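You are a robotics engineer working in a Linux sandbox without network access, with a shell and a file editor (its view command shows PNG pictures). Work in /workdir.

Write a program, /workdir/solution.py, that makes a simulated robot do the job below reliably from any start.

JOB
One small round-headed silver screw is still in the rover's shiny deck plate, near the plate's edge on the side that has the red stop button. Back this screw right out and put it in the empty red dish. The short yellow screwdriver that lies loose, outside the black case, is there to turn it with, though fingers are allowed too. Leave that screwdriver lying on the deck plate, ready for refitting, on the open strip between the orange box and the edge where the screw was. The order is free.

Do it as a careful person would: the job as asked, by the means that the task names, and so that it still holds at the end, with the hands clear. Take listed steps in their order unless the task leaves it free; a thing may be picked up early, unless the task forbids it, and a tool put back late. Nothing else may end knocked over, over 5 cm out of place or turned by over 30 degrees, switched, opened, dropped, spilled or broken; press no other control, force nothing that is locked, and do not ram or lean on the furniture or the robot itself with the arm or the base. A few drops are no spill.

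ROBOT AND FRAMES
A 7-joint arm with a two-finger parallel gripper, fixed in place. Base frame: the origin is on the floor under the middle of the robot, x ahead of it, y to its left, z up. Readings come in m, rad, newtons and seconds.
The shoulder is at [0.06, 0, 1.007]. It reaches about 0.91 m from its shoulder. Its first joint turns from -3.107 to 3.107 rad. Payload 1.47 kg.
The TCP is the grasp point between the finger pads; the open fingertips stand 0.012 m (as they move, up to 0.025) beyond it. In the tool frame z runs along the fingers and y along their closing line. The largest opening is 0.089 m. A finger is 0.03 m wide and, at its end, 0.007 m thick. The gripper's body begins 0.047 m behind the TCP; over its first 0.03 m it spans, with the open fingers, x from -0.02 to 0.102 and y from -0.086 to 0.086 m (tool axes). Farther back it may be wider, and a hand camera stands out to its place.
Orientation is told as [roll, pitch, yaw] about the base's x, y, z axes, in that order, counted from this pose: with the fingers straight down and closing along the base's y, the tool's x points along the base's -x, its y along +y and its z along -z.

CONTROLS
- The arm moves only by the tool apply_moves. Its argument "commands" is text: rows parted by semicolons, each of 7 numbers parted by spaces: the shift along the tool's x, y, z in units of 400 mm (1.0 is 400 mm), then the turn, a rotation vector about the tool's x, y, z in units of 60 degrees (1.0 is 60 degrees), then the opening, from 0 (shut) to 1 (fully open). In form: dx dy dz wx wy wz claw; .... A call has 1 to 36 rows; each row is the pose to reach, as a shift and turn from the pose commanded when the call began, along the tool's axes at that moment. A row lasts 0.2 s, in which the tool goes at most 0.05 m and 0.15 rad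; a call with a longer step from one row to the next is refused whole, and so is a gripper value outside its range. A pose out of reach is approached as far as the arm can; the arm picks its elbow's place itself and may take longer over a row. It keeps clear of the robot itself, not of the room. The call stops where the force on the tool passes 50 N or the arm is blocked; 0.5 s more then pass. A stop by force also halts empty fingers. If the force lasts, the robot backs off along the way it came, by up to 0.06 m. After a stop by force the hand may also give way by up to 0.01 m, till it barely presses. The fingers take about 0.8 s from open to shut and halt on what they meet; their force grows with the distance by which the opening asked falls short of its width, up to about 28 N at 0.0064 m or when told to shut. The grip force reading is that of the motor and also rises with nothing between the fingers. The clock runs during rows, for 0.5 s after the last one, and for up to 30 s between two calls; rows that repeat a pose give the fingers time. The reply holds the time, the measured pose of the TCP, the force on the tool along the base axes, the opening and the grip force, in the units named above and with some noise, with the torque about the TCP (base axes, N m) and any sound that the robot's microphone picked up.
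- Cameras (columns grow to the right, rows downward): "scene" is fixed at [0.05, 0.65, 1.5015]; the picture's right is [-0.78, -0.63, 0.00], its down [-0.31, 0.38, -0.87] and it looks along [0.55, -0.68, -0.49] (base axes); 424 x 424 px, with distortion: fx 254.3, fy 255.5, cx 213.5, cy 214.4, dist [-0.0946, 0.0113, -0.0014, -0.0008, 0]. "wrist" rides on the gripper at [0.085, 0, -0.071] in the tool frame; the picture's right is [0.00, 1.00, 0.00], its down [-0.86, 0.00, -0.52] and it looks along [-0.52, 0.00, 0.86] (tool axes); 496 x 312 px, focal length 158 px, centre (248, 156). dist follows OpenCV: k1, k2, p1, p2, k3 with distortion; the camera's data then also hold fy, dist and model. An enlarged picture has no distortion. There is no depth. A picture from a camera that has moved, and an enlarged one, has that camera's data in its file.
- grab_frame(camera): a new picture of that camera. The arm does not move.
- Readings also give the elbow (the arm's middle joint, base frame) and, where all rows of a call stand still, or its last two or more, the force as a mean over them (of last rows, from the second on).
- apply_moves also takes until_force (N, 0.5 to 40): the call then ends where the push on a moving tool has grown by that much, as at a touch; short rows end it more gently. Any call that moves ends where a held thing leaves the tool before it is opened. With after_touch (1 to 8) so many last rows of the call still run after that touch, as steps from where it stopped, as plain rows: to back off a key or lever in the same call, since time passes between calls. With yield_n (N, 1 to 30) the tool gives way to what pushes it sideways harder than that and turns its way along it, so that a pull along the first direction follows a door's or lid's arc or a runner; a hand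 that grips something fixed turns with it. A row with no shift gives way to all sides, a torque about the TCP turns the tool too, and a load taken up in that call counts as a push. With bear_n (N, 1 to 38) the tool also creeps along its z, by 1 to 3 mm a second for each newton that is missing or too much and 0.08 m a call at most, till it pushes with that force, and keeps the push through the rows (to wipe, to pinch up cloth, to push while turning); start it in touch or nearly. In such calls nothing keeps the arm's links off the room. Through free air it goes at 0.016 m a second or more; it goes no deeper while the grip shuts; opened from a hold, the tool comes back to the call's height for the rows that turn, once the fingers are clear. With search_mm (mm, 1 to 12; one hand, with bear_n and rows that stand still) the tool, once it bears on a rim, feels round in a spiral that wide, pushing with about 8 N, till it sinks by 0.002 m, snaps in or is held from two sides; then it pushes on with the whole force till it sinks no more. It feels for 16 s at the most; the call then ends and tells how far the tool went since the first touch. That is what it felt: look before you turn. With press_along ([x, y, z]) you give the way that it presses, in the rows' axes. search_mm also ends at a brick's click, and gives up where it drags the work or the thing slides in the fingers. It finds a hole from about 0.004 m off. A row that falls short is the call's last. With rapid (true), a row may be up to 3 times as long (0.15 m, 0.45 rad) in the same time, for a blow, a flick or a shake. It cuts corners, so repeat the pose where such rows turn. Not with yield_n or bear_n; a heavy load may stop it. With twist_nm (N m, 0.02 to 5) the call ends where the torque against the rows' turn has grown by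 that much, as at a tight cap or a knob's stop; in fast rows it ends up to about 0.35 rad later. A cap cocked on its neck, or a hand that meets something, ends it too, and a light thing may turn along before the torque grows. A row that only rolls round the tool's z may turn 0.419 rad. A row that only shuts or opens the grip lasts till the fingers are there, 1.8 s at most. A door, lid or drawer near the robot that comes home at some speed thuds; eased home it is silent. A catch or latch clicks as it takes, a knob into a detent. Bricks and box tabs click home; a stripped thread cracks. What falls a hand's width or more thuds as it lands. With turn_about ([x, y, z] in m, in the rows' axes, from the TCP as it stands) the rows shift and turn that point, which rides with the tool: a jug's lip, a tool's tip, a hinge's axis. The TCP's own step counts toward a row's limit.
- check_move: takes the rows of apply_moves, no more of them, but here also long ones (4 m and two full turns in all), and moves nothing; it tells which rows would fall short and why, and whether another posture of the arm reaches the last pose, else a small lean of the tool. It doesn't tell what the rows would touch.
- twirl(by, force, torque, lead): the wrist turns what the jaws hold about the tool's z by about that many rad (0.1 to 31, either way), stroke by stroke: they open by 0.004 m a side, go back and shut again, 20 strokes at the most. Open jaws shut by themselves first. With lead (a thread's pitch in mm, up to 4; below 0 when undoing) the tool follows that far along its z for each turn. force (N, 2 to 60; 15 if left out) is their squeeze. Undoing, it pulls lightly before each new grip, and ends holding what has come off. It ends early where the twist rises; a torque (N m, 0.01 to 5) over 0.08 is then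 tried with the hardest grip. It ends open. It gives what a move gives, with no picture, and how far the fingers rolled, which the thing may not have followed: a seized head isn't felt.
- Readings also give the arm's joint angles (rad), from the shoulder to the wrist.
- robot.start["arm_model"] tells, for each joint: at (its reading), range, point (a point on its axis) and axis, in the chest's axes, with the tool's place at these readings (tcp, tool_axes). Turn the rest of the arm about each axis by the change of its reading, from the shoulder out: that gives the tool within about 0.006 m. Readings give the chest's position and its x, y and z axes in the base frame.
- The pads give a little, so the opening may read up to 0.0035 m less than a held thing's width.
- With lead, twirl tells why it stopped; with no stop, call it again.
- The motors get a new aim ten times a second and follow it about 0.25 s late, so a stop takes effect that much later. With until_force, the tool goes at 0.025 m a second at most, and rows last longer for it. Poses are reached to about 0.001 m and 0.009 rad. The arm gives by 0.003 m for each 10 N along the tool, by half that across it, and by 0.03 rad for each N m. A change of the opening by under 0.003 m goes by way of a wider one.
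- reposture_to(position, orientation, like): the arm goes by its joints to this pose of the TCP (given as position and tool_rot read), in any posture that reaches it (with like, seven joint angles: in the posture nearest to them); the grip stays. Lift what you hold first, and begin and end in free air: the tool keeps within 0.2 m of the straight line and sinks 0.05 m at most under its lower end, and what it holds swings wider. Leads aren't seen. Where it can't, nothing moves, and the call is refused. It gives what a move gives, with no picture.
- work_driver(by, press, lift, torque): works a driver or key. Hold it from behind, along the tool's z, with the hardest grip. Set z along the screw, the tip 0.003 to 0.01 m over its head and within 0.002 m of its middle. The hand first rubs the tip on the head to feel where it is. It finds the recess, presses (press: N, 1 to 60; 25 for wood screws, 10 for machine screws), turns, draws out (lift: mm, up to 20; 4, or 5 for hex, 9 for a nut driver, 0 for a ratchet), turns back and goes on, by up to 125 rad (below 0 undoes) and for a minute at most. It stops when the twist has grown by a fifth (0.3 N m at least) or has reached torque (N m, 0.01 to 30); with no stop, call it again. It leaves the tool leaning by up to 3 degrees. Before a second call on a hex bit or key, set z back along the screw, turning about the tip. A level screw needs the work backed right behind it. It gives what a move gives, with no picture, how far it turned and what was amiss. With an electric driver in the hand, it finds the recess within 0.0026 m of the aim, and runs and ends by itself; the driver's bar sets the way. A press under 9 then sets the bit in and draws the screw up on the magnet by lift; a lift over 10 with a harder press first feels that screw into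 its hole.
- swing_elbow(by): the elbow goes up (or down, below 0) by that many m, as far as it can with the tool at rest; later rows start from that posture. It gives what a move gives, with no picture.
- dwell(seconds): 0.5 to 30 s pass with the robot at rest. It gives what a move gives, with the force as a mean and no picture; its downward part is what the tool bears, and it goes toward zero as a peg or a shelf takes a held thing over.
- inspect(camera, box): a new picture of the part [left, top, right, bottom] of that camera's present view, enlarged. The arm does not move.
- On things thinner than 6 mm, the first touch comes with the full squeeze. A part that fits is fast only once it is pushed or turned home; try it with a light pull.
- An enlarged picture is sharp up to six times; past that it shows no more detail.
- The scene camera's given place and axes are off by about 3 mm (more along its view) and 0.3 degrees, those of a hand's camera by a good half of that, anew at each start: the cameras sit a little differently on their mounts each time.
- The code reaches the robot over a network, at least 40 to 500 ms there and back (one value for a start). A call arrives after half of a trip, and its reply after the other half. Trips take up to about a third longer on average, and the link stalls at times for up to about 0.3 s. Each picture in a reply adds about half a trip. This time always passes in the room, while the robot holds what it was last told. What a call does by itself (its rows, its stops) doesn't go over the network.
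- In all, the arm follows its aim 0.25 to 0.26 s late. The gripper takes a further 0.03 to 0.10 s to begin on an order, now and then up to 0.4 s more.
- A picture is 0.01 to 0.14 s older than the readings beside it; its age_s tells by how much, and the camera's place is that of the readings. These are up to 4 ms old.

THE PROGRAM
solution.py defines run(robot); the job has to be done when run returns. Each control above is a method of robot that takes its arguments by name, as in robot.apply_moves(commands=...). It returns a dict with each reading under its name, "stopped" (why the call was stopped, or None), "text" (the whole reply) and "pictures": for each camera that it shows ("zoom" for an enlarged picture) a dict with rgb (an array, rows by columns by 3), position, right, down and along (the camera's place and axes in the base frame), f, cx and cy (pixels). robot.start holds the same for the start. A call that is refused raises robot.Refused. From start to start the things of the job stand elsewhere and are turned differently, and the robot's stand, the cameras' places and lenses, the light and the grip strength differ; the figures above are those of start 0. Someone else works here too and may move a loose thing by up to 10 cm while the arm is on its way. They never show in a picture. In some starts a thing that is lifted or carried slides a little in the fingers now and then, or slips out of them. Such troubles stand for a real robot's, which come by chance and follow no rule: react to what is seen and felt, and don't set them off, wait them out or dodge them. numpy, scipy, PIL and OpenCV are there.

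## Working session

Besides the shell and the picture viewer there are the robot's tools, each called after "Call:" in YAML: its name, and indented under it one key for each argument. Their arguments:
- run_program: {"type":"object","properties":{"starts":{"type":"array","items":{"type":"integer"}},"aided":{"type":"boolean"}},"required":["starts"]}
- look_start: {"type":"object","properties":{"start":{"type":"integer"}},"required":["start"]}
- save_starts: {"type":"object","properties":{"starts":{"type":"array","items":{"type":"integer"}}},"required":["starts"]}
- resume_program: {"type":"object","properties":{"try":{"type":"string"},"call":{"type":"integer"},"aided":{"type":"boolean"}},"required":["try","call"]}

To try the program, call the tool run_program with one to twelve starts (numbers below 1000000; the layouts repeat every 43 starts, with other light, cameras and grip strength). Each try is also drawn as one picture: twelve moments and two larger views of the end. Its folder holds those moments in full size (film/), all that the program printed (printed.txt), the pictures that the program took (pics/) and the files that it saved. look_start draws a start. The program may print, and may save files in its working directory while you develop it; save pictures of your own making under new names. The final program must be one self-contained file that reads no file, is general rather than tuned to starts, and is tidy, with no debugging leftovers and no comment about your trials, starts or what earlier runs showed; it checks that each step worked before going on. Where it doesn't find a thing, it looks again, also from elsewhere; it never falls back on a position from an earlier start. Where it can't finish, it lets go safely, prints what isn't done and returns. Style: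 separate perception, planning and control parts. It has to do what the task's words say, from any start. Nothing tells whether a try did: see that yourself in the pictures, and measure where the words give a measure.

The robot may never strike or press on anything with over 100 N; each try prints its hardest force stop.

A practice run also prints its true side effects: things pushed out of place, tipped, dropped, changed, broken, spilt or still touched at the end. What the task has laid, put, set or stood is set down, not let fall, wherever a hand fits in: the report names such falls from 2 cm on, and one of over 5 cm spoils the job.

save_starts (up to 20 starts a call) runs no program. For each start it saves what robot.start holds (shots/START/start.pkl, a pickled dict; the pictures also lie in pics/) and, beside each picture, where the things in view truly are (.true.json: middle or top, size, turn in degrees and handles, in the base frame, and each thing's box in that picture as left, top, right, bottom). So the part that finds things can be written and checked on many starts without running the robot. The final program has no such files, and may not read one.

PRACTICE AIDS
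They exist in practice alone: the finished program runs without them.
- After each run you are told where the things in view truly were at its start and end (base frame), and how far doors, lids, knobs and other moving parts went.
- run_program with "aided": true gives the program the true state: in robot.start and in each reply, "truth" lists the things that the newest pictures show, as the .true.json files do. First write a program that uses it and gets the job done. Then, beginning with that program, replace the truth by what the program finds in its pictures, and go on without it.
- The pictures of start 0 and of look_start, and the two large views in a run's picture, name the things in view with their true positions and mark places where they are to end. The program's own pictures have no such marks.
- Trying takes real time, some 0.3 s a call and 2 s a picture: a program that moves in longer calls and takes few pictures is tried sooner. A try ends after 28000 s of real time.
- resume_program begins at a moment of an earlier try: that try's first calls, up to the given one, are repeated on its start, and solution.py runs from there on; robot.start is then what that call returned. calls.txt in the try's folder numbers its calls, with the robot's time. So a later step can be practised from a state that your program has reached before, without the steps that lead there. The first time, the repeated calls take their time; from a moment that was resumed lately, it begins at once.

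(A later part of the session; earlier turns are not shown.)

```bash
cd /workdir && cat src/p1_model.py && cat src/p2_see.py
```

```text
"""Back the screw out of the rover's deck, put it in the red dish, lay the screwdriver on the deck.

The file has four parts: models (shapes of the things and of the arm), perception (pictures to
poses), planning (poses to postures and paths) and control (the moves and the checks of the job).
"""
from dataclasses import dataclass

import cv2
import numpy as np
from scipy.optimize import minimize
from scipy.spatial.transform import Rotation

# ======================================================================================
# Models
# ======================================================================================

EX, EY, EZ = np.eye(3)
FINGERS_DOWN = np.diag([-1.0, 1.0, -1.0])
TABLE_Z = 0.75


def unit(v):
    v = np.asarray(v, float)
    return v / np.maximum(np.linalg.norm(v, axis=-1, keepdims=True), 1e-12)


def turn(axis, angle):
    return Rotation.from_rotvec(unit(axis) * angle).as_matrix()


def axes_from(z, x_hint):
    """Right-handed axes (columns) with this z, and x as near to the hint as it can be."""
    z = unit(z)
    x = unit(x_hint - np.dot(x_hint, z) * z)
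    return np.stack([x, np.cross(z, x), z], axis=1)


def ring(radius, z, count=24):
    a = np.linspace(0, 2 * np.pi, count, endpoint=False)
    return np.stack([radius * np.cos(a), radius * np.sin(a), np.full(count, z)], axis=1)


@dataclass
class Pose:
    p: np.ndarray
    R: np.ndarray

    def out(self, points):
        """Points of this frame, told in the outer frame."""
        return np.asarray(points, float) @ self.R.T + self.p

    def into(self, points):
        """Points of the outer frame, told in this frame."""
        return (np.asarray(points, float) - self.p) @ self.R

    def shifted(self, by):
        return Pose(self.p + by, self.R)

    def carrying(self, inner):
        """A pose of this frame, told in the outer frame."""
        return Pose(self.out(inner.p), self.R @ inner.R)

    def relative(self, other):
        """A pose of the outer frame, told in this frame."""
        return Pose(self.into(other.p), self.R.T @ other.R)

    def distance(self, other, lever=0.06):
        """How far apart two poses are, with a turn counted at the end of a lever."""
        return np.linalg.norm(self.p - other.p) + lever * Rotation.from_matrix(self.R.T @ other.R).magnitude()


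TABLE = Pose(TABLE_Z * EZ, np.eye(3))


# The rover's frame lies on the deck, in the middle of the open strip: x runs along the strip
# toward the stop button, y from the deck's edge toward the orange box, z is the deck's normal.
DECK_HEIGHT = 0.318
DECK_TILT = axes_from([0.07, -0.04, 1.0], EX)
STRIP_HALF = np.array([0.065, 0.05])
OPEN_DECK = np.array([[-0.150, -0.070], [0.080, 0.055]])  # from x, y to x, y
SCREW_TOP = np.array([-0.0728, -0.0503, 0.013])
SCREW_LENGTH, SCREW_HEAD, SCREW_PITCH = 0.022, 0.009, 0.0008
BUTTON, BUTTON_RADIUS = np.array([0.0967, -0.0116, 0.0795]), 0.022
WHEELS = np.array([[-0.2756, -0.2064, -0.2016], [0.190, -0.2574, -0.167],
                   [-0.2756, 0.52, -0.23], [0.190, 0.57, -0.20]])
WHEEL_RADIUS, WHEEL_HALF_WIDTH = 0.128, 0.045
ROVER_BOXES = np.array([  # x from, x to, y from, y to, z from, z to
    [-0.150, 0.200, -0.064, 0.400, -0.145, 0.000],   # deck and chassis
    [-0.105, 0.140, 0.052, 0.330, 0.000, 0.125],     # orange box
    [-0.095, -0.037, 0.018, 0.060, 0.088, 0.106],    # antenna bracket
    [-0.110, -0.070, 0.025, 0.060, 0.050, 0.090],    # antenna cable
    [0.058, 0.135, -0.080, 0.012, 0.000, 0.040],     # foot and wires of the stop button
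    [-0.125, 0.125, -0.113, -0.060, -0.143, -0.036],  # power supply
    [-0.135, -0.085, -0.070, -0.050, -0.177, -0.100],  # plate under the chassis
    [0.165, 0.245, -0.085, 0.000, -0.260, -0.100],   # sensor under the tail
    [0.095, 0.130, -0.185, -0.125, -0.185, -0.130],  # bracket of the rear leg
    [0.130, 0.310, -0.120, 0.400, -0.150, 0.020],    # wiring at the tail
    [-0.260, -0.100, 0.095, 0.220, 0.000, 0.200],    # camera head
    [-0.300, -0.140, 0.000, 0.330, -0.170, -0.010],  # front suspension
    [-0.300, -0.235, -0.150, -0.020, -0.238, -0.170],  # front motor
    [-0.175, -0.050, 0.035, 0.120, -0.340, -0.290],  # computer mouse on the table
])
ROVER_RODS = np.array([  # one end, other end, radius
    [-0.0686, 0.039, 0.10, -0.0686, 0.039, 0.28, 0.013],   # antenna
    [-0.1285, 0.269, 0.05, -0.1285, 0.269, 0.35, 0.025],   # far antenna
    [0.0967, -0.0116, 0.02, 0.0967, -0.0116, 0.062, 0.025],  # stop button
    [-0.0728, -0.0503, -0.01, -0.0728, -0.0503, 0.0, 0.006],  # boss of the screw
])
ROVER_LEGS = np.array([  # x, z of the upper end; x, z of the lower end; y from, y to; radius
    [-0.200, -0.120, -0.275, -0.195, -0.160, 0.020, 0.052],
    [0.150, -0.095, 0.195, -0.165, -0.210, -0.060, 0.052],
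])

# The dish's frame lies in the middle of its foot, z toward its opening.
DISH_RIM, DISH_FOOT, DISH_HEIGHT, DISH_FLOOR = 0.063, 0.050, 0.035, 0.004
DISH_HULL = np.r_[ring(DISH_RIM, DISH_HEIGHT, 32), ring(DISH_FOOT, 0, 32)]

# The screwdriver's frame lies in the middle of its handle, x toward its tip.
HANDLE_LENGTH, HANDLE_RADIUS, SHAFT_LENGTH = 0.075, 0.010, 0.090

# The arm as spheres: link (1 to 7), joint whose point they are told from, offset, radius.
# The offsets hold with all joints at zero.
ARM_SPHERES = np.array([
    [1, 0, 0.0, 0.0, 0.0, 0.058],
    [2, 0, 0.0, 0.09, 0.0, 0.053], [2, 0, 0.0, 0.075, 0.07, 0.045],
    [2, 0, 0.0, 0.03, 0.11, 0.05], [2, 0, 0.0, 0.0, 0.17, 0.05],
    [3, 2, 0.0, 0.0, -0.07, 0.05], [3, 2, 0.03, 0.0, -0.03, 0.048], [3, 2, 0.0525, 0.0, 0.0, 0.05],
    [4, 3, 0.0, -0.08, 0.0, 0.048], [4, 3, -0.04, -0.07, 0.05, 0.043],
    [4, 3, -0.0775, -0.02, 0.09, 0.048], [4, 3, -0.0775, 0.0, 0.14, 0.046],
    [5, 4, 0.0, 0.0, -0.16, 0.048], [5, 4, 0.0, -0.04, -0.1, 0.038],
    [5, 4, 0.0, -0.055, -0.05, 0.035], [5, 4, 0.0, -0.055, 0.0, 0.04],
    [6, 4, 0.0, 0.027, 0.0, 0.047], [6, 4, 0.0, -0.04, 0.0, 0.045], [6, 4, -0.04, 0.015, 0.0, 0.045],
    [6, 4, -0.076, 0.0, -0.003, 0.045], [6, 4, -0.076, 0.0, 0.045, 0.04],
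    [6, 4, -0.035, 0.01, 0.025, 0.04],
])
STAND_RODS = np.array([  # the robot's column, camera post and camera head, in the base frame
    [0.06, 0.0, 0.70, 0.06, 0.0, 0.98, 0.058],
    [-0.10, 0.164, 0.70, -0.10, 0.164, 1.47, 0.03],
    [-0.063, 0.182, 1.547, -0.063, 0.182, 1.548, 0.09],
])
FINGER_REACH, SHUT_REACH, FULL_OPENING = 0.025, 0.024, 0.089
EYE = Pose(np.array([0.085, 0.0, -0.071]),
           np.stack([EY, unit([-0.8556, 0, -0.5177]), unit([-0.5177, 0, 0.8556])], axis=1))


def hand_spheres(width):
    """The hand at this opening as spheres (x, y, z, radius) in the tool frame."""
    half = width / 2
    paired = [[x, half + 0.004, 0.0205, 0.0045] for x in (-0.0105, 0.0, 0.0105)]
    paired += [[x, half + 0.005, 0.008, 0.007] for x in (-0.009, 0.009)]
    paired += [[x, half + 0.007, -0.008, 0.009] for x in (-0.008, 0.008)]
    paired += [[0.0, half + 0.013, -0.024, 0.016], [0.0, 0.036 + 0.72 * half, -0.042, 0.019],
               [0.0, 0.030, -0.066, 0.025], [0.0, 0.022, -0.10, 0.034], [0.0, 0.014, -0.135, 0.04]]
    paired = np.array(paired)
    single = [[0.0, 0.0, -0.064, 0.026], [0.0, 0.0, -0.165, 0.043], [0.0, -0.048, -0.165, 0.014],
              [-0.042, 0.0, -0.10, 0.026], [0.088, 0.0, -0.083, 0.021], [0.058, 0.0, -0.107, 0.014]]
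    return np.concatenate([paired, paired * [1, -1, 1, 1], single])


def rover_pose(x, y, yaw):
    """The pose of a rover that stands on the table."""
    return Pose(np.array([x, y, TABLE_Z + DECK_HEIGHT]), turn(EZ, yaw) @ DECK_TILT)


def resting_dish(numbers):
    """The pose of a dish that rests on the table: x and y of its middle, then its tilt if any."""
    R = Rotation.from_rotvec([*numbers[2:], 0]).as_matrix() if len(numbers) > 2 else np.eye(3)
    return Pose(np.r_[numbers[:2] - R[:2, 2] * DISH_HEIGHT / 2, TABLE_Z - (DISH_HULL @ R[2]).min()], R)


def driver_spheres(driver):
    """The screwdriver at this pose as spheres (x, y, z, radius)."""
    handle = np.linspace(-1, 1, 5) * (HANDLE_LENGTH / 2 - HANDLE_RADIUS)
    shaft = HANDLE_LENGTH / 2 + np.linspace(0.15, 1, 6) * (SHAFT_LENGTH - 0.003)
    radii = np.r_[np.full(5, HANDLE_RADIUS), np.full(6, 0.004)]
    return np.c_[driver.out(np.outer(np.r_[handle, shaft], EX)), radii]


def rod_distance(points, rods):
    """Distance from each point to the nearest of the rods."""
    along = rods[:, 3:6] - rods[:, :3]
    rel = points[:, None] - rods[:, :3]
    t = np.clip((rel * along).sum(-1) / (along * along).sum(-1), 0, 1)
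    return (np.linalg.norm(rel - t[..., None] * along, axis=-1) - rods[:, 6]).min(1)


def slab_distance(*excess):
    """Signed distance to a solid, from how far a point lies beyond each pair of its faces."""
    outside = np.sqrt(sum(np.maximum(e, 0) ** 2 for e in excess))
    return outside + np.minimum(np.maximum.reduce(excess), 0)


def rover_distance(points):
    """Signed distance to the rover of points in its frame."""
    x, y, z = points.T[:, :, None]
    b = ROVER_BOXES.T
    boxes = slab_distance(np.maximum(b[0] - x, x - b[1]), np.maximum(b[2] - y, y - b[3]),
                          np.maximum(b[4] - z, z - b[5]))
    w, shoulder = WHEELS.T, 0.02
    wheels = slab_distance(np.hypot(x - w[0], z - w[2]) - WHEEL_RADIUS + shoulder,
                           np.abs(y - w[1]) - WHEEL_HALF_WIDTH + shoulder) - shoulder
    g = ROVER_LEGS.T
    dx, dz = g[2] - g[0], g[3] - g[1]
    t = np.clip(((x - g[0]) * dx + (z - g[1]) * dz) / (dx * dx + dz * dz), 0, 1)
    legs = slab_distance(np.hypot(x - g[0] - t * dx, z - g[1] - t * dz) - g[6],
                         np.maximum(g[4] - y, y - g[5]))
    return np.minimum.reduce([boxes.min(1), wheels.min(1), legs.min(1),
                              rod_distance(points, ROVER_RODS)])


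def dish_distance(points):
    """Distance to the wall and floor of the dish of points in its frame."""
    section = np.stack([np.hypot(points[:, 0], points[:, 1]), 0 * points[:, 0], points[:, 2]], axis=1)
    return rod_distance(section, np.array([
        [0.0, 0, 0.002, DISH_FOOT - 0.002, 0, 0.002, 0.002],
        [DISH_FOOT - 0.002, 0, 0.002, DISH_RIM - 0.002, 0, DISH_HEIGHT - 0.002, 0.002]]))


# ======================================================================================
# Perception
# ======================================================================================

def ramp(x, zero, one):
    return np.clip((x - zero) / (one - zero), 0, 1)


class View:
    """A picture with its camera, freed of distortion. The hand is given as spheres."""

    def __init__(self, picture, hand):
        self.eye = Pose(np.array(picture["position"], float),
                        np.stack([picture["right"], picture["down"], picture["along"]], axis=1))
        self.f, self.centre = picture["f"], np.array([picture["cx"], picture["cy"]])
        rgb = np.ascontiguousarray(picture["rgb"], np.float32) / 255
        self.shape = rgb.shape[:2]
        if "dist" in picture:
            pinhole = np.array([[self.f, 0, self.centre[0]], [0, self.f, self.centre[1]], [0, 0, 1]])
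            lens = pinhole.copy()
            lens[1, 1] = picture.get("fy", self.f)
            rgb = cv2.undistort(rgb, lens, np.array(picture["dist"], float), None, pinhole)
        self.rgb = rgb
        hue, self.saturation, self.value = cv2.split(cv2.cvtColor(cv2.GaussianBlur(rgb, (0, 0), 0.6), cv2.COLOR_RGB2HSV))
        self.hue = (hue + 90) % 360 - 90
        self.rays = self.ray(np.stack(np.meshgrid(np.arange(self.shape[1]), np.arange(self.shape[0])), axis=-1))
        self.open, self.ranges = np.ones(self.shape, bool), None
        for centre, radius in zip(hand[:, :3] - self.eye.p, 1.2 * hand[:, 3]):
            if np.linalg.norm(centre) > 1.5 * radius:
                self.open &= self.rays @ centre < np.sqrt(centre @ centre - radius ** 2)

    def pixel(self, points):
        local = self.eye.into(points)
        return self.centre + self.f * local[..., :2] / np.maximum(local[..., 2:], 1e-3)

    def ray(self, pixels):
        flat = (np.asarray(pixels, float) - self.centre) / self.f
        return unit(flat @ self.eye.R[:, :2].T + self.eye.R[:, 2])

    def on_plane(self, rays, point, normal=EZ):
        """Where these rays meet a plane; those that miss it end far away."""
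        reach = np.dot(point - self.eye.p, normal) / np.minimum(rays @ normal, -0.02)
        return self.eye.p + rays * reach[..., None]

    def sample(self, image, points, outside=0.0):
        """The image's values at these points, which are given as rows of points."""
        at = self.pixel(points).astype(np.float32)
        return cv2.remap(image.astype(np.float32), at, None, cv2.INTER_LINEAR, borderValue=(outside,) * 4)

    def red(self):
        return ramp(np.abs(self.hue), 17, 10) * ramp(self.saturation, 0.25, 0.4) * ramp(self.value, 0.08, 0.14)

    def wood(self):
        return ramp(np.abs(self.hue - 33), 17, 11) * ramp(self.saturation, 0.25, 0.4) * ramp(self.value, 0.2, 0.35)

    def blue(self):
        return ramp(np.abs(self.hue - 220), 35, 20) * ramp(self.saturation, 0.12, 0.25) * ramp(self.value, 0.12, 0.2)

    def yellow(self):
        least = 42 + 9 * ramp(self.value, 0.9, 1.0) * ramp(self.saturation, 0.8, 0.65)
        return ramp(self.hue - least, -2, 2) * (self.hue < 75) * (self.saturation > 0.45) * (self.value > 0.15)

    def clear_range(self, rover):
        """How far each pixel sees before it meets the rover; very far if it misses the rover."""
        if self.ranges is None:
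            rays = self.rays[1::3, 1::3].reshape(-1, 3)
            ends = np.minimum(np.linalg.norm(self.on_plane(rays, TABLE_Z * EZ) - self.eye.p, axis=1), 1.6)
            gone, going = np.zeros(len(rays)), np.arange(len(rays))
            for _ in range(30):
                free = rover_distance(rover.into(self.eye.p + rays[going] * gone[going, None]))
                gone[going] += np.maximum(free, 0.004) * (free > 0)
                going = going[(free > 0) & (gone[going] < ends[going])]
            coarse = np.where(gone < ends, gone, 99.0).reshape(self.rays[1::3, 1::3].shape[:2])
            self.ranges = cv2.resize(coarse, self.shape[::-1], interpolation=cv2.INTER_NEAREST)
        return self.ranges

    def sees_down_to(self, rover, height):
        """Which pixels see down to this height without meeting the rover."""
        return self.eye.p[2] + self.rays[..., 2] * self.clear_range(rover) < height


def blobs(mask, least):
    """The connected parts of a mask that have at least so many pixels, the largest first."""
    count, labels, stats, _ = cv2.connectedComponentsWithStats(mask.astype(np.uint8))
    areas = stats[:, cv2.CC_STAT_AREA]
    return [labels == k for k in sorted(range(1, count), key=lambda k: -areas[k])[:8] if areas[k] >= least]


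def disc(radius):
    return cv2.getStructuringElement(cv2.MORPH_ELLIPSE, (2 * max(1, round(radius)) + 1,) * 2)


def see_rover(views, shoulder):
    """The rover's rough pose, and a score of the match from -1 to 1.

    The two near tyres have to be dark, and the table round them has to have the table's colours.
< truncated lines 315-318 >
... tyre for wheel in WHEELS[:2]])
    round_tyres = [[x, y, TABLE_Z] for x, y in (
        *[(x, -0.335) for x in np.linspace(-0.5, 0.45, 14)], *[(x, -0.275) for x in np.linspace(-0.45, 0.0, 8)],
        *[(x, y) for x in (-0.5, -0.13, -0.06, 0.01, 0.38) for y in (-0.23, -0.17)], (-0.55, -0.05), (0.42, 0.0))]
    upright = rover_pose(0, 0, 0)
    points = np.r_[upright.out(tyres), round_tyres]
    on_tyre = np.arange(len(points)) < len(tyres)
    maps = []
    for view in views:
        dark = ramp(view.value, 0.42, 0.26) * ramp(view.saturation * view.value, 0.22, 0.14)
        maps.append(cv2.GaussianBlur((dark - np.maximum(view.wood(), view.blue())) * view.open, (0, 0), 1.0))

    def score(guesses):
        c, s = np.cos(guesses[:, 2:]), np.sin(guesses[:, 2:])
        x, y = points[:, 0] - guesses[:, :1], points[:, 1] - guesses[:, 1:2]
        at = np.stack([shoulder[0] + c * x - s * y, shoulder[1] + s * x + c * y, points[:, 2] + 0 * x], axis=-1)
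        seen = sum(view.sample(image, at) for view, image in zip(views, maps)) / len(views)
        return (seen[:, on_tyre].mean(1) - seen[:, ~on_tyre].mean(1)) / 2

    def grid(*ranges):
        return np.stack(np.meshgrid(*ranges, indexing="ij"), axis=-1).reshape(-1, 3)

    guesses = grid(np.arange(-0.6, 0.6, 0.03), np.arange(-0.9, -0.42, 0.03), np.radians(np.arange(0, 360, 4)))
    scores = np.concatenate([score(part) for part in np.array_split(guesses, 8)])
    near = grid(*[np.linspace(-1, 1, 11)] * 3) * [0.03, 0.03, 0.07]
    guesses = (guesses[np.argsort(-scores)[:12], None] + near).reshape(-1, 3)
    scores = score(guesses)
    x, y, yaw = guesses[np.argmax(scores)]
    origin = shoulder - turn(EZ, yaw) @ [x, y, 0]
    return rover_pose(origin[0], origin[1], yaw), scores.max()


def see_button(view, rover):
    """The ray toward the middle of the stop button's red cap, or None."""
    expected = rover.out(BUTTON)
    scale = view.f / np.linalg.norm(expected - view.eye.p)
    red = ((view.red() > 0.5) & view.open).astype(np.uint8)
    outlines = cv2.findContours(cv2.morphologyEx(red, cv2.MORPH_CLOSE, disc(0.001 * scale)),
                                cv2.RETR_EXTERNAL, cv2.CHAIN_APPROX_SIMPLE)[0]
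    solid = cv2.morphologyEx(cv2.drawContours(red, outlines, -1, 1, -1), cv2.MORPH_OPEN, disc(0.006 * scale))
    for blob in blobs(solid, 50):
        cap = rover.into(view.on_plane(view.rays[blob], expected, rover.R[:, 2]))[:, :2].astype(np.float32)
        centre, radius = cv2.minEnclosingCircle(cap)
        if 0.75 < radius / BUTTON_RADIUS < 1.3 and np.linalg.norm(centre - BUTTON[:2]) < 0.07:
            return unit(rover.out([*centre, BUTTON[2]]) - view.eye.p)
    return None


def see_screw_heads(view, near, reach):
    """Rays toward the likeliest screw heads within reach of the pose near, with their contrast.

    A head is a dark round recess with a lighter ring all round it.
    """
    cell, recess = 0.00015, 0.0026
    side = np.arange(-reach - SCREW_HEAD, reach + SCREW_HEAD, cell)
    plane = np.stack([*np.meshgrid(side, side), np.zeros((len(side),) * 2)], axis=-1)
    light = view.sample(np.log(view.rgb.mean(2) + 0.04), near.out(plane))
    x, y = np.meshgrid(*[np.arange(-30, 31) * cell] * 2)
    radius = np.hypot(x, y)
    sector = np.floor(np.arctan2(y, x) / (np.pi / 4)) % 8

    def mean_over(mask):
        return cv2.filter2D(light, -1, (mask / mask.sum()).astype(np.float32))

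    inside, rim = np.abs(radius - recess + 0.0007) < 0.0005, np.abs(radius - recess - 0.0006) < 0.0005
    steps = np.array([mean_over(rim & (sector == k)) - mean_over(inside & (sector == k)) for k in range(8)])
    contrast = np.sqrt(np.maximum(steps, 0)).mean(0) ** 2 * (steps.min(0) > 0)
    contrast *= (np.hypot(plane[..., 0], plane[..., 1]) < reach) & (view.sample(view.open, near.out(plane)) > 0.5)
    heads = []
    for blob in blobs((contrast > 0.12) & (contrast >= 0.9 * cv2.dilate(contrast, disc(15))), 1):
        heads.append((unit(near.out(plane[blob].mean(0)) - view.eye.p), contrast[blob].max()))
    return sorted(heads, key=lambda head: -head[1])[:4]


def triangulate(eyes, rays):
    """The point nearest to the rays, and how far it is from the farthest of them."""
    across = np.eye(3) - np.einsum("ia,ib->iab", rays, rays)
    point = np.linalg.solve(across.sum(0), np.einsum("iab,ib->a", across, eyes))
    return point, np.linalg.norm(np.einsum("iab,ib->ia", across, point - np.array(eyes)), axis=1).max()


def match_screw(first, second, rover):
    """The top of the screw from two sightings (eye, heads), or None if they do not agree on one."""
    best, top = 0, None
    for ray_a, contrast_a in first[1]:
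        for ray_b, contrast_b in second[1]:
            point, miss = triangulate([first[0], second[0]], [ray_a, ray_b])
            if miss < 0.001 and abs(rover.into(point)[2] - SCREW_TOP[2]) < 0.016 and contrast_a * contrast_b > best:
                best, top = contrast_a * contrast_b, point
    return top


def rover_through(screw_top, button_eye, button_ray):
    """The pose of the rover that has its screw here and its stop button on this ray."""
    screw, button = DECK_TILT @ SCREW_TOP, DECK_TILT @ BUTTON
    seen = button_eye + button_ray * (screw_top[2] + (button - screw)[2] - button_eye[2]) / button_ray[2]
    heading = turn(EZ, np.arctan2(*(seen - screw_top)[1::-1]) - np.arctan2(*(button - screw)[1::-1]))
    return Pose(screw_top - heading @ screw, heading @ DECK_TILT)


def axis_from_turned_sightings(points, tools, up):
    """The true place of a point that was seen twice, with the hand turned about its own z.

    An error in the camera's mounting turns along with the hand, and so drops out.
    """
    rows = np.block([[np.eye(3), tool.R[:, :2]] for tool in tools] + [[up[None], np.zeros((1, 2))]])
    return np.linalg.lstsq(rows, np.r_[np.concatenate(points), up @ points[0]], rcond=None)[0][:3]


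def within_work_area(rover, point):
    x, y, _ = rover.into(point)
    return -0.7 < x < 0.6 and -0.45 < y < 0.35


def dish_hull(view, dish):
    return cv2.convexHull(np.clip(view.pixel(dish.out(DISH_HULL)), -2000, 2000).astype(np.float32))


def filled(view, polygon):
    """How much of each pixel a convex polygon covers."""
    corners = np.round(polygon * 16).astype(np.int32)
    return cv2.fillConvexPoly(np.zeros(view.shape, np.uint8), corners, 255, cv2.LINE_AA, 4) / np.float32(255)


def dish_outline(view, dish):
    return filled(view, dish_hull(view, dish))


def dish_evidence(view, rover, near):
    """How much each pixel speaks for (above 0) or against a dish in about this place."""
    margin = view.clear_range(rover) - np.linalg.norm(near - view.eye.p)
    red = view.red() * view.open * (margin > -0.12)
    against = (margin > -0.02) * (0.25 + 0.75 * np.maximum(view.wood(), view.blue()))
    return (red - (1 - red) * view.open * against).astype(np.float32)


@dataclass
class DishFit:
    pose: Pose
    score: float      # evidence inside the outline, in pixels
    in_sight: float   # share of the outline that is red
    error: float      # pixels that disagree, for each red one inside the outline

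    def is_plain(self):
        return self.pose.R[2, 2] == 1 and self.in_sight > 0.6 and self.error < 0.1


def fit_dish(views, rover, blob):
    """The upright and the tilted pose that best explain a red blob in the last of the views."""
    last = views[-1]
    places = last.eye.p + np.outer(np.geomspace(0.07, 1.4, 120), unit(last.rays[blob > 0].mean(0)))
    places = places[np.abs(places[:, 2] - TABLE_Z - 0.035) < 0.045]
    places = [place for place in places[::max(1, len(places) // 8)] if within_work_area(rover, place)]
    if not places:
        return
    near = max(places, key=lambda p: np.vdot(dish_outline(last, resting_dish(p[:2])), blob - 0.3))
    evidence = [dish_evidence(view, rover, near) for view in views]

    def misfit(numbers):
        dish = resting_dish(numbers)
        if dish.R[2, 2] < 0.1 or not within_work_area(rover, dish.p):
            return 1e9
        return -sum(np.vdot(dish_outline(view, dish), map_) for view, map_ in zip(views, evidence))

    def refined(guesses, tries):
        count = len(guesses[0])
        steps = np.eye(count + 1, count, -1) * [0.01, 0.01, 0.15, 0.15][:count]
        fits = [minimize(misfit, guess, method="Nelder-Mead",
                         options=dict(initial_simplex=guess + steps, xatol=3e-4 * count, fatol=1e9, maxfev=300))
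                for guess in sorted(guesses, key=misfit)[:tries]]
        best = min(fits, key=lambda fit: fit.fun)
        dish = resting_dish(best.x)
        outline = dish_outline(last, dish)
        red = max(np.vdot(outline, np.maximum(evidence[-1], 0)), 1.0)
        wrong = np.vdot(outline, np.maximum(-evidence[-1], 0)) + np.vdot(1 - outline, blob)
        return DishFit(dish, -best.fun, red / max(cv2.contourArea(dish_hull(last, dish)), 1), wrong / red)

    yield refined([place[:2] + aside[:2] for place in places for aside in np.r_[ring(0, 0, 1), ring(0.04, 0, 8)]], 1)
    yield refined([np.r_[place[:2], tilt[:2]] for place in places
                   for tilt in np.r_[ring(0.45, 0, 6), ring(1.1, 0, 10)]], 4)


def see_dish(views, rover):
    """The dish as the last view shows it, in agreement with the earlier ones, or None."""
    last = views[-1]
    low = last.eye.p[2] + last.rays[..., 2] * np.minimum(last.clear_range(rover), 1.0) < TABLE_Z + 0.15
    red = ((last.red() > 0.5) & last.open & (low | (last.eye.p[2] < TABLE_Z + 0.15))).astype(np.uint8)
    found = []
    for blob in blobs(cv2.morphologyEx(red, cv2.MORPH_OPEN, disc(2)), 40)[:4]:
        best = None
        for fit in fit_dish(views, rover, blob.astype(np.float32)):
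            if best is None or fit.score > 1.12 * best.score and fit.error < 0.6 * best.error:
                best = fit
            if best.error < 0.15 or blob.sum() < 300:
                break
        if best is not None and best.in_sight > 0.15 and best.error < min(0.4, best.in_sight):
            found.append(best)
    return max(found, key=lambda fit: fit.score, default=None)


class DishTracker:
    """Where the dish is, from the views that were taken since it last moved."""

    def __init__(self):
        self.pose, self.views, self.sure = None, [], False

    def take(self, view, rover):
        fit, support = see_dish([view], rover), 0
        if self.pose is not None:
            support = np.vdot(dish_outline(view, self.pose), dish_evidence(view, rover, self.pose.p))
        if fit is None:
            if support < -1200:
                self.pose, self.views, self.sure = None, [], False
        elif fit.is_plain() or self.pose is None or support < 0.7 * fit.score - 200:
            self.pose, self.views, self.sure = fit.pose, [view], fit.is_plain()
        elif support > 0:
            views = self.views[-3:] + [view]
            joint = see_dish(views, rover)
            if joint is not None:
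                self.pose, self.views = joint.pose, views
                self.sure |= len(views) >= 3 and joint.score > 4000


def see_screw_in_dish(view, dish):
    """Whether a small, sharply outlined grey thing shows against the red inside of the dish."""
    if dish.into(view.eye.p)[2] < DISH_HEIGHT + 0.015:
        return False
    rim = np.clip(view.pixel(dish.out(ring(DISH_RIM - 0.006, DISH_HEIGHT))), -2000, 2000).astype(np.float32)
    inside = (filled(view, cv2.convexHull(rim)) > 0.5) & view.open
    scale = view.f / max(view.eye.into(dish.p)[2], 0.05)
    greyness = cv2.GaussianBlur(view.rgb[..., 1] / (view.rgb[..., 0] + 0.05), (0, 0), 0.0005 * scale)
    standing_out = cv2.morphologyEx(greyness, cv2.MORPH_TOPHAT, disc(0.006 * scale)) > 0.25
    for blob in blobs(inside & standing_out, 8e-6 * scale ** 2):
        around = cv2.dilate(blob.astype(np.uint8), disc(0.004 * scale)).astype(bool) & ~blob
        if blob.sum() < 300e-6 * scale ** 2 and (np.abs(view.hue[around]) < 14).mean() > 0.7:
            return True
    return False


def see_driver(view, free, surface):
    """The pose of the loose screwdriver on a surface (a pose whose z is its normal), or None.

    Only pixels marked as free count. The handle is a yellow bar of the right size; the shaft
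    is a thin line that stands out from the surface at one of its ends.
    """
    up = surface.R[:, 2]
    yellow = cv2.morphologyEx(((view.yellow() > 0.5) & free).astype(np.uint8), cv2.MORPH_CLOSE, disc(2))
    best, found = 0, None
    for blob in blobs(yellow, 25):
        spots = surface.into(view.on_plane(view.rays[blob], surface.p + HANDLE_RADIUS * up, up))
        axes = np.linalg.eigh(np.cov(spots[:, :2].T))[1]
        low, high = np.percentile(spots[:, :2] @ axes, [0.5, 99.5], axis=0)
        (width, length), middle = high - low, np.r_[axes @ (low + high) / 2, HANDLE_RADIUS]
        if not (0.012 < width < 0.036 and 0.058 < length < 0.095):
            continue
        angles = np.arctan2(axes[1, 1], axes[0, 1]) + np.add.outer([0, np.pi], np.linspace(-0.15, 0.15, 21)).ravel()
        poses = [Pose(surface.out(middle), surface.R @ turn(EZ, angle)) for angle in angles]
        shaft = np.outer(HANDLE_LENGTH / 2 + np.linspace(0.1, 0.9, 20) * SHAFT_LENGTH, EX)
        lines = [np.array([pose.out(shaft + aside * EY) for pose in poses]) for aside in (0, -0.006, 0.006)]
        on, left, right = (view.sample(np.dstack([view.saturation, view.value]), line) for line in lines)
        stands_out = np.maximum((on - left) * (on - right), 0).sum(-1) ** 0.5
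        shafts = (stands_out * (view.sample(free, lines[0]) > 0.9)).mean(1)
        around = cv2.dilate(blob.astype(np.uint8), disc(4)).astype(bool) & ~blob
        merit = min(shafts.max(), 0.15) * np.median(view.saturation[blob]) ** 3 * np.median(view.value[around])
        if shafts.max() > 0.03 and np.median(view.saturation[blob]) > 0.55 and merit > best:
            best, found = merit, poses[np.argmax(shafts)]
    return found


def see_loose_driver(view, rover):
    """The pose of the screwdriver where it lies on the table or on the deck, or None."""
    found = see_driver(view, view.sees_down_to(rover, TABLE_Z + 2 * HANDLE_RADIUS), TABLE)
    if found is None and rover.into(view.eye.p)[2] > 0.04:
        spots = rover.into(view.on_plane(view.rays, rover.out(HANDLE_RADIUS * EZ), rover.R[:, 2]))[..., :2]
        found = see_driver(view, ((spots > OPEN_DECK[0]) & (spots < OPEN_DECK[1])).all(-1), rover)
    return found


def see_slide(view, expected):
    """How far the held screwdriver sits along its axis from its expected pose; 0 if it is not seen."""
    seen = see_driver(view, np.ones(view.shape, bool), expected.shifted(-HANDLE_RADIUS * expected.R[:, 2]))
    return expected.into(seen.p)[0] if seen is not None and expected.distance(seen) < 0.05 else 0.0


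def lies_on_strip(rover, driver):
    x, y, z = rover.into(driver.out(SHAFT_LENGTH / 2 * EX))
    return abs(x) < STRIP_HALF[0] - 0.005 and abs(y) < STRIP_HALF[1] - 0.005 and z > 0
```

```bash
cd /workdir && sed -n 1,300p src/p3_plan.py
```

```text
# ======================================================================================
# Planning
# ======================================================================================

STRAIGHT_ELBOW = 0.4
ON_HAND = np.array([6])
OPEN_AIR = np.array([-0.05, -0.32, 0.12])  # in the rover's frame: over the gap between the wheels


class Kinematics:
    """The arm's chain, for many postures at once."""

    def __init__(self, start):
        model = start["arm_model"]
        chest = Pose(np.array(start["chest position"]), np.array(start["chest axes"]).T)
        self.limits = np.array(model["range"])
        self.limits[3, 0] = STRAIGHT_ELBOW
        self.points = chest.out(model["point"])
        self.axes = unit(np.array(model["axis"]) @ chest.R.T)
        R, t = self.links(-np.array([model["at"]]))
        tool_axes = Rotation.from_matrix(chest.R @ np.array(model["tool_axes"]).T).as_matrix()
        self.home = Pose(R[0, 6] @ chest.out(model["tcp"]) + t[0, 6], R[0, 6] @ tool_axes)
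        self.points = np.einsum("jab,jb->ja", R[0], self.points) + t[0]
        self.axes = np.einsum("jab,jb->ja", R[0], self.axes)

    def links(self, q):
        """How each link is turned and shifted in the postures q."""
        R, t = np.empty((len(q), 7, 3, 3)), np.empty((len(q), 7, 3))
        last_R, last_t = np.eye(3)[None], np.zeros((1, 3))
        for j, (point, axis) in enumerate(zip(self.points, self.axes)):
            K = np.cross(np.eye(3), axis)
            step = np.eye(3) + np.sin(q[:, j, None, None]) * K + (1 - np.cos(q[:, j, None, None])) * (K @ K)
            last_t = last_t + (last_R @ (point - step @ point)[..., None])[..., 0]
            last_R = last_R @ step
            R[:, j], t[:, j] = last_R, last_t
        return R, t

    def tool(self, q):
        R, t = self.links(np.asarray(q, float)[None])
        return Pose(R[0, 6] @ self.home.p + t[0, 6], R[0, 6] @ self.home.R)

    def carry(self, q, points, link):
        """Where points that ride on the given links are in the postures q, and their Jacobians."""
        R, t = self.links(q)
        at = (R[:, link] @ points[..., None])[..., 0] + t[:, link]
        pivots = (R @ self.points[..., None])[..., 0] + t
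        axes = (R @ self.axes[..., None])[..., 0]

        def jacobian(posture, point):
            moved = np.arange(7) <= link[point][..., None]
            lever = at[posture, point][..., None, :] - pivots[posture]
            return np.cross(axes[posture], lever) * moved[..., None]

        return at, jacobian


class Space:
    """The room as the arm meets it, with the hand at one opening and with what it holds."""

    def __init__(self, kin, rover, width, dish=None, loose=None, held=None, floor=TABLE_Z):
        self.kin, self.rover, self.dish, self.loose, self.floor = kin, rover, dish, loose, floor
        hand = hand_spheres(width) if held is None else np.r_[hand_spheres(width), held]
        told_from = kin.points[ARM_SPHERES[:, 1].astype(int)]
        self.centres = np.r_[told_from + ARM_SPHERES[:, 2:5], kin.home.out(hand[:, :3])]
        self.radii = np.r_[ARM_SPHERES[:, 5], hand[:, 3]]
        self.link = np.r_[ARM_SPHERES[:, 0].astype(int) - 1, np.full(len(hand), 6)]
        self.bulky = bulky = self.radii > 0.012
        apart = (self.link[None] - self.link[:, None] >= 3) & (self.link[None] >= 4) & bulky & bulky[:, None]
        camera = len(ARM_SPHERES) + np.argmax(hand_spheres(width)[:, 0])
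        apart[self.link == 4, camera] = True
        self.pairs = np.array(np.nonzero(apart))

    def room(self, points, sphere):
        """Free room round the given spheres when they are at these points.

        The table and the loose things are known more exactly than the rover, so the room
        toward them counts double.
        """
        radius = self.radii[sphere]
        exact = [points[:, 2] - self.floor]
        if self.dish is not None:
            exact.append(dish_distance(self.dish.into(points)))
        if self.loose is not None:
            exact.append((np.linalg.norm(points[:, None] - self.loose[:, :3], axis=-1) - self.loose[:, 3]).min(1))
        rough = [rover_distance(self.rover.into(points)), rod_distance(points, STAND_RODS[1:]),
                 np.where(self.link[sphere] >= 3, rod_distance(points, STAND_RODS[:1]), 1.0)]
        return np.minimum(2 * (np.minimum.reduce(exact) - radius), np.minimum.reduce(rough) - radius)

    def gaps(self, at):
        """Free room round each sphere, and between the spheres that could meet each other."""
        room = self.room(at.reshape(-1, 3), np.tile(np.arange(at.shape[1]), len(at))).reshape(len(at), -1)
        a, b = self.pairs
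        return room, np.linalg.norm(at[:, a] - at[:, b], axis=-1) - self.radii[a] - self.radii[b]

    def clearance(self, q, bulky_only=False):
        """The least free room in each of the postures q, if asked for without the slim fingertips."""
        room, between = self.gaps(self.kin.carry(np.atleast_2d(q), self.centres, self.link)[0])
        return np.minimum(room[:, self.bulky | (not bulky_only)].min(1), between.min(1))

    def in_the_open(self, q):
        """In which of the postures q the arm has ample room, with its fingertips well off the table."""
        tips = self.kin.carry(q, self.kin.home.out([FINGER_REACH * EZ]), ON_HAND)[0][:, 0]
        return (self.clearance(q) > 0.035) & (tips[:, 2] > TABLE_Z + 0.2)

    def hand_crowding(self, tool, margin):
        """How badly the hand alone falls short of the margin at this pose."""
        hand = np.flatnonzero(self.link == 6)
        room = self.room(tool.out(self.kin.home.into(self.centres[hand])), hand)
        return (np.maximum(margin[hand] - room, 0) ** 2).sum()

    def repulsion(self, q, margin):
        """Cost of coming nearer than the margin to anything: value, gradient, curvature."""
        at, jacobian = self.kin.carry(q, self.centres, self.link)
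        room, between = self.gaps(at)
        margin = np.broadcast_to(margin, room.shape)
        i, s = np.nonzero(room < margin)
        slope = np.stack([self.room(at[i, s] + 1e-4 * e, s) - room[i, s] for e in np.eye(3)], axis=1) / 1e-4
        k, pair = np.nonzero(between < 0.03)
        a, b = self.pairs[:, pair]
        rows = np.r_[(jacobian(i, s) @ slope[..., None])[..., 0],
                     ((jacobian(k, a) - jacobian(k, b)) @ unit(at[k, a] - at[k, b])[..., None])[..., 0]]
        have, want = np.r_[room[i, s], between[k, pair]], np.r_[margin[i, s], np.full(len(k), 0.03)]
        tight = np.minimum(have - np.minimum(want / 2, 0.015), 0)
        short, rows = have - want + 3 * tight, rows * (1 + 3 * (tight < 0))[:, None]
        who = np.r_[i, k]
        cost, grad, curve = np.zeros(len(q)), np.zeros((len(q), 7)), np.zeros((len(q), 7, 7))
        np.add.at(cost, who, short ** 2)
        np.add.at(grad, who, rows * short[:, None])
        np.add.at(curve, who, rows[:, :, None] * rows[:, None, :])
        return cost, grad, curve

    def near_limits(self, q):
        """Cost of coming near the ends of the joints' ranges: value, gradient, curvature."""
        low, high = self.kin.limits.T
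        over = 0.06 * (np.maximum(q - high + 0.35, 0) + np.minimum(q - low - 0.35, 0))
        return (over ** 2).sum(1), 0.06 * over, 0.06 ** 2 * (over != 0)[:, :, None] * np.eye(7)

    def within_limits(self, q):
        return np.clip(q, self.kin.limits[:, 0] + 0.08, self.kin.limits[:, 1] - 0.08)

    def margins(self, bulky, slim):
        return np.where(self.bulky, bulky, slim)

    def arm_margins(self):
        """Margins for a search in which the pose of the hand is given."""
        return np.where(self.link < 6, 0.035, -1)


@dataclass
class Aims:
    """Points of the tool frame that should be at given places, for each of several variants."""
    points: np.ndarray    # variant, aim, xyz
    targets: np.ndarray   # variant, aim, xyz
    weights: np.ndarray   # aim, matrix that weighs its miss

    @classmethod
    def of(cls, *variants):
        """Each variant is a list of (tool point, target, weight); a weight is a number or a matrix."""
        return cls(np.array([[aim[0] for aim in v] for v in variants], float),
                   np.array([[aim[1] for aim in v] for v in variants], float),
                   np.array([np.dot(np.eye(3), aim[2]) for aim in variants[0]]))

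    @classmethod
    def poses(cls, *poses):
        corners = 0.1 * np.r_[np.zeros((1, 3)), np.eye(3)]
        return cls.of(*[[(c, pose.out(c), 8.0) for c in corners] for pose in poses])


@dataclass
class Posture:
    q: np.ndarray
    variant: int
    cost: float


def likely_postures(kin, toward, count, rng):
    """Random postures that reach toward a place, to start a search from."""
    bearing = np.arctan2(*(toward - kin.points[0])[1::-1])
    return np.c_[bearing + rng.normal(0, 0.6, count), rng.uniform(-0.6, 1.6, count),
                 rng.normal(0, 0.9, count), rng.uniform(0.5, 2.8, count), rng.uniform(-3, 3, count),
                 rng.uniform(-1.6, 2.6, count), rng.uniform(-3, 3, count)]


def improve(space, aims, q, variant, anchor, stay, margin, rounds):
    """Damped Gauss-Newton steps that bring the postures q to their variants of the aims.

    They stay near the anchor and keep the margin, if one is given. Returns postures and costs.
    """
    kin, q = space.kin, np.array(q)
    points, targets = kin.home.out(aims.points)[variant], aims.targets[variant]
    on_hand = np.repeat(ON_HAND, points.shape[1])

    def weigh(q):
        at, jacobian = kin.carry(q, points, on_hand)
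        miss = (aims.weights @ (at - targets)[..., None]).reshape(len(q), -1)
        J = jacobian(np.arange(len(q))[:, None], np.arange(len(on_hand))[None])
        J = (aims.weights @ J.swapaxes(2, 3)).reshape(len(q), -1, 7)
        terms = [((miss ** 2).sum(1), (miss[:, None] @ J)[:, 0], J.swapaxes(1, 2) @ J),
                 (stay ** 2 * ((q - anchor) ** 2).sum(1), stay ** 2 * (q - anchor), stay ** 2 * np.eye(7)),
                 space.near_limits(q)]
        if margin is not None:
            terms.append(space.repulsion(q, margin))
        return [sum(part) for part in zip(*terms)]

    damping, state = np.full(len(q), 0.02), weigh(q)
    for _ in range(rounds):
        step = -np.linalg.solve(state[2] + damping[:, None, None] * np.eye(7), state[1][..., None])[..., 0]
        if np.abs(step).max() < 0.002:
            break
        trial = space.within_limits(q + step / np.maximum(1, np.abs(step).max(1, keepdims=True) / 0.5))
        tried = weigh(trial)
        better = tried[0] < state[0]
        for kept, new in zip([q, *state], [trial, *tried]):
            kept[better] = new[better]
        damping = np.maximum(damping * np.where(better, 0.35, 5.0), 1e-6)
    return q, state[0]


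def find_postures(space, aims, now, margin, seeds, stay=0.004):
    """Postures that meet the aims and keep the margin as well as they can, the best first.

    The search starts from many seeds and drops the worse ones on the way.
    """
    variants = len(aims.points)
    q = np.r_[np.tile(now, (variants, 1)),
              likely_postures(space.kin, aims.targets[0, 0], seeds, np.random.default_rng(0))]
    q, variant = space.within_limits(q), np.arange(len(q)) % variants
    for rounds, wanted, share in ((20, None, 1.0), (8, margin, 0.5), (12, margin, 0.5), (30, margin, 1.0)):
        q, cost = improve(space, aims, q, variant, now, stay, wanted, rounds)
        best = np.argsort(cost)[:max(int(len(q) * share), 24)]
        q, variant, cost = q[best], variant[best], cost[best]
    found = []
    for posture in map(Posture, q, variant, cost):
        if all(f.variant != posture.variant or np.abs(f.q - posture.q).max() > 0.3 for f in found):
            found.append(posture)
    return found


def adjust(space, aims, q, margin, stay):
    """The posture close to q that best meets the aims and keeps the margin."""
    return improve(space, aims, [q], [0], q, stay, margin, 30)[0][0]


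def densely(path, step=0.015):
    """Closely spaced postures on the straight legs between the postures of a path."""
    legs = [np.linspace(a, b, 1 + int(np.ceil(np.abs(b - a).max() / step)))[1:] for a, b in zip(path, path[1:])]
    return np.concatenate([path[:1], *legs])


def free_room(space, postures):
    """The least free room of each sphere (and pair of spheres) over the postures."""
    return np.concatenate(space.gaps(space.kin.carry(postures, space.centres, space.link)[0]), axis=1).min(0)


def relax_path(space, corners, count):
    """A smooth path that starts out through the corners and is pushed away from the obstacles."""
    run = np.r_[0, np.cumsum(np.linalg.norm(np.diff(corners, axis=0), axis=1) + 1e-6)]
    path = np.stack([np.interp(np.linspace(0, run[-1], count), run, c) for c in corners.T], axis=1)
    inner, taut = count - 2, 0.03
    bend = np.kron(taut * (2 * np.eye(inner) - np.eye(inner, k=1) - np.eye(inner, k=-1)), np.eye(7))

    def weigh(path):
        cost, grad, curve = map(sum, zip(space.repulsion(path[1:-1], 0.045), space.near_limits(path[1:-1])))
        blocks = (np.eye(inner)[:, None, :, None] * curve[:, :, None, :]).reshape(bend.shape)
        return (cost.sum() + taut * (np.diff(path, axis=0) ** 2).sum(),
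                (grad - taut * np.diff(path, 2, axis=0)).ravel(), blocks + bend)

    damping, state = 0.01, weigh(path)
    for _ in range(40):
        trial = path.copy()
        trial[1:-1] -= np.linalg.solve(state[2] + damping * np.eye(len(bend)), state[1]).reshape(-1, 7)
        trial[1:-1] = space.within_limits(trial[1:-1])
        tried = weigh(trial)
        damping *= 0.4 if tried[0] < state[0] else 5.0
        if tried[0] < state[0]:
            settled, path, state = tried[0] > 0.999 * state[0], trial, tried
            if settled:
                break
    return path


def longest_leg(room):
    """The arm keeps to short legs more exactly, so these are used where the room is scant."""
    return np.interp(room.min(), [0.015, 0.035], [0.4, 1.3])


def shorten(space, path):
    """The few postures of a path between which the arm may go straight and keep nearly its room."""
    stops, here = [], 0
    while here < len(path) - 1:
        ahead = here + 1
        for far in range(len(path) - 1, here + 1, -1):
            room = free_room(space, path[here:far + 1])
            if np.abs(path[far] - path[here]).max() > longest_leg(room):
                continue
            way = densely(path[[here, far]], 0.03)
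            heights = space.kin.carry(way, space.kin.home.p[None], ON_HAND)[0][:, 0, 2]
            if (heights.min() > min(heights[0], heights[-1]) - 0.03
```

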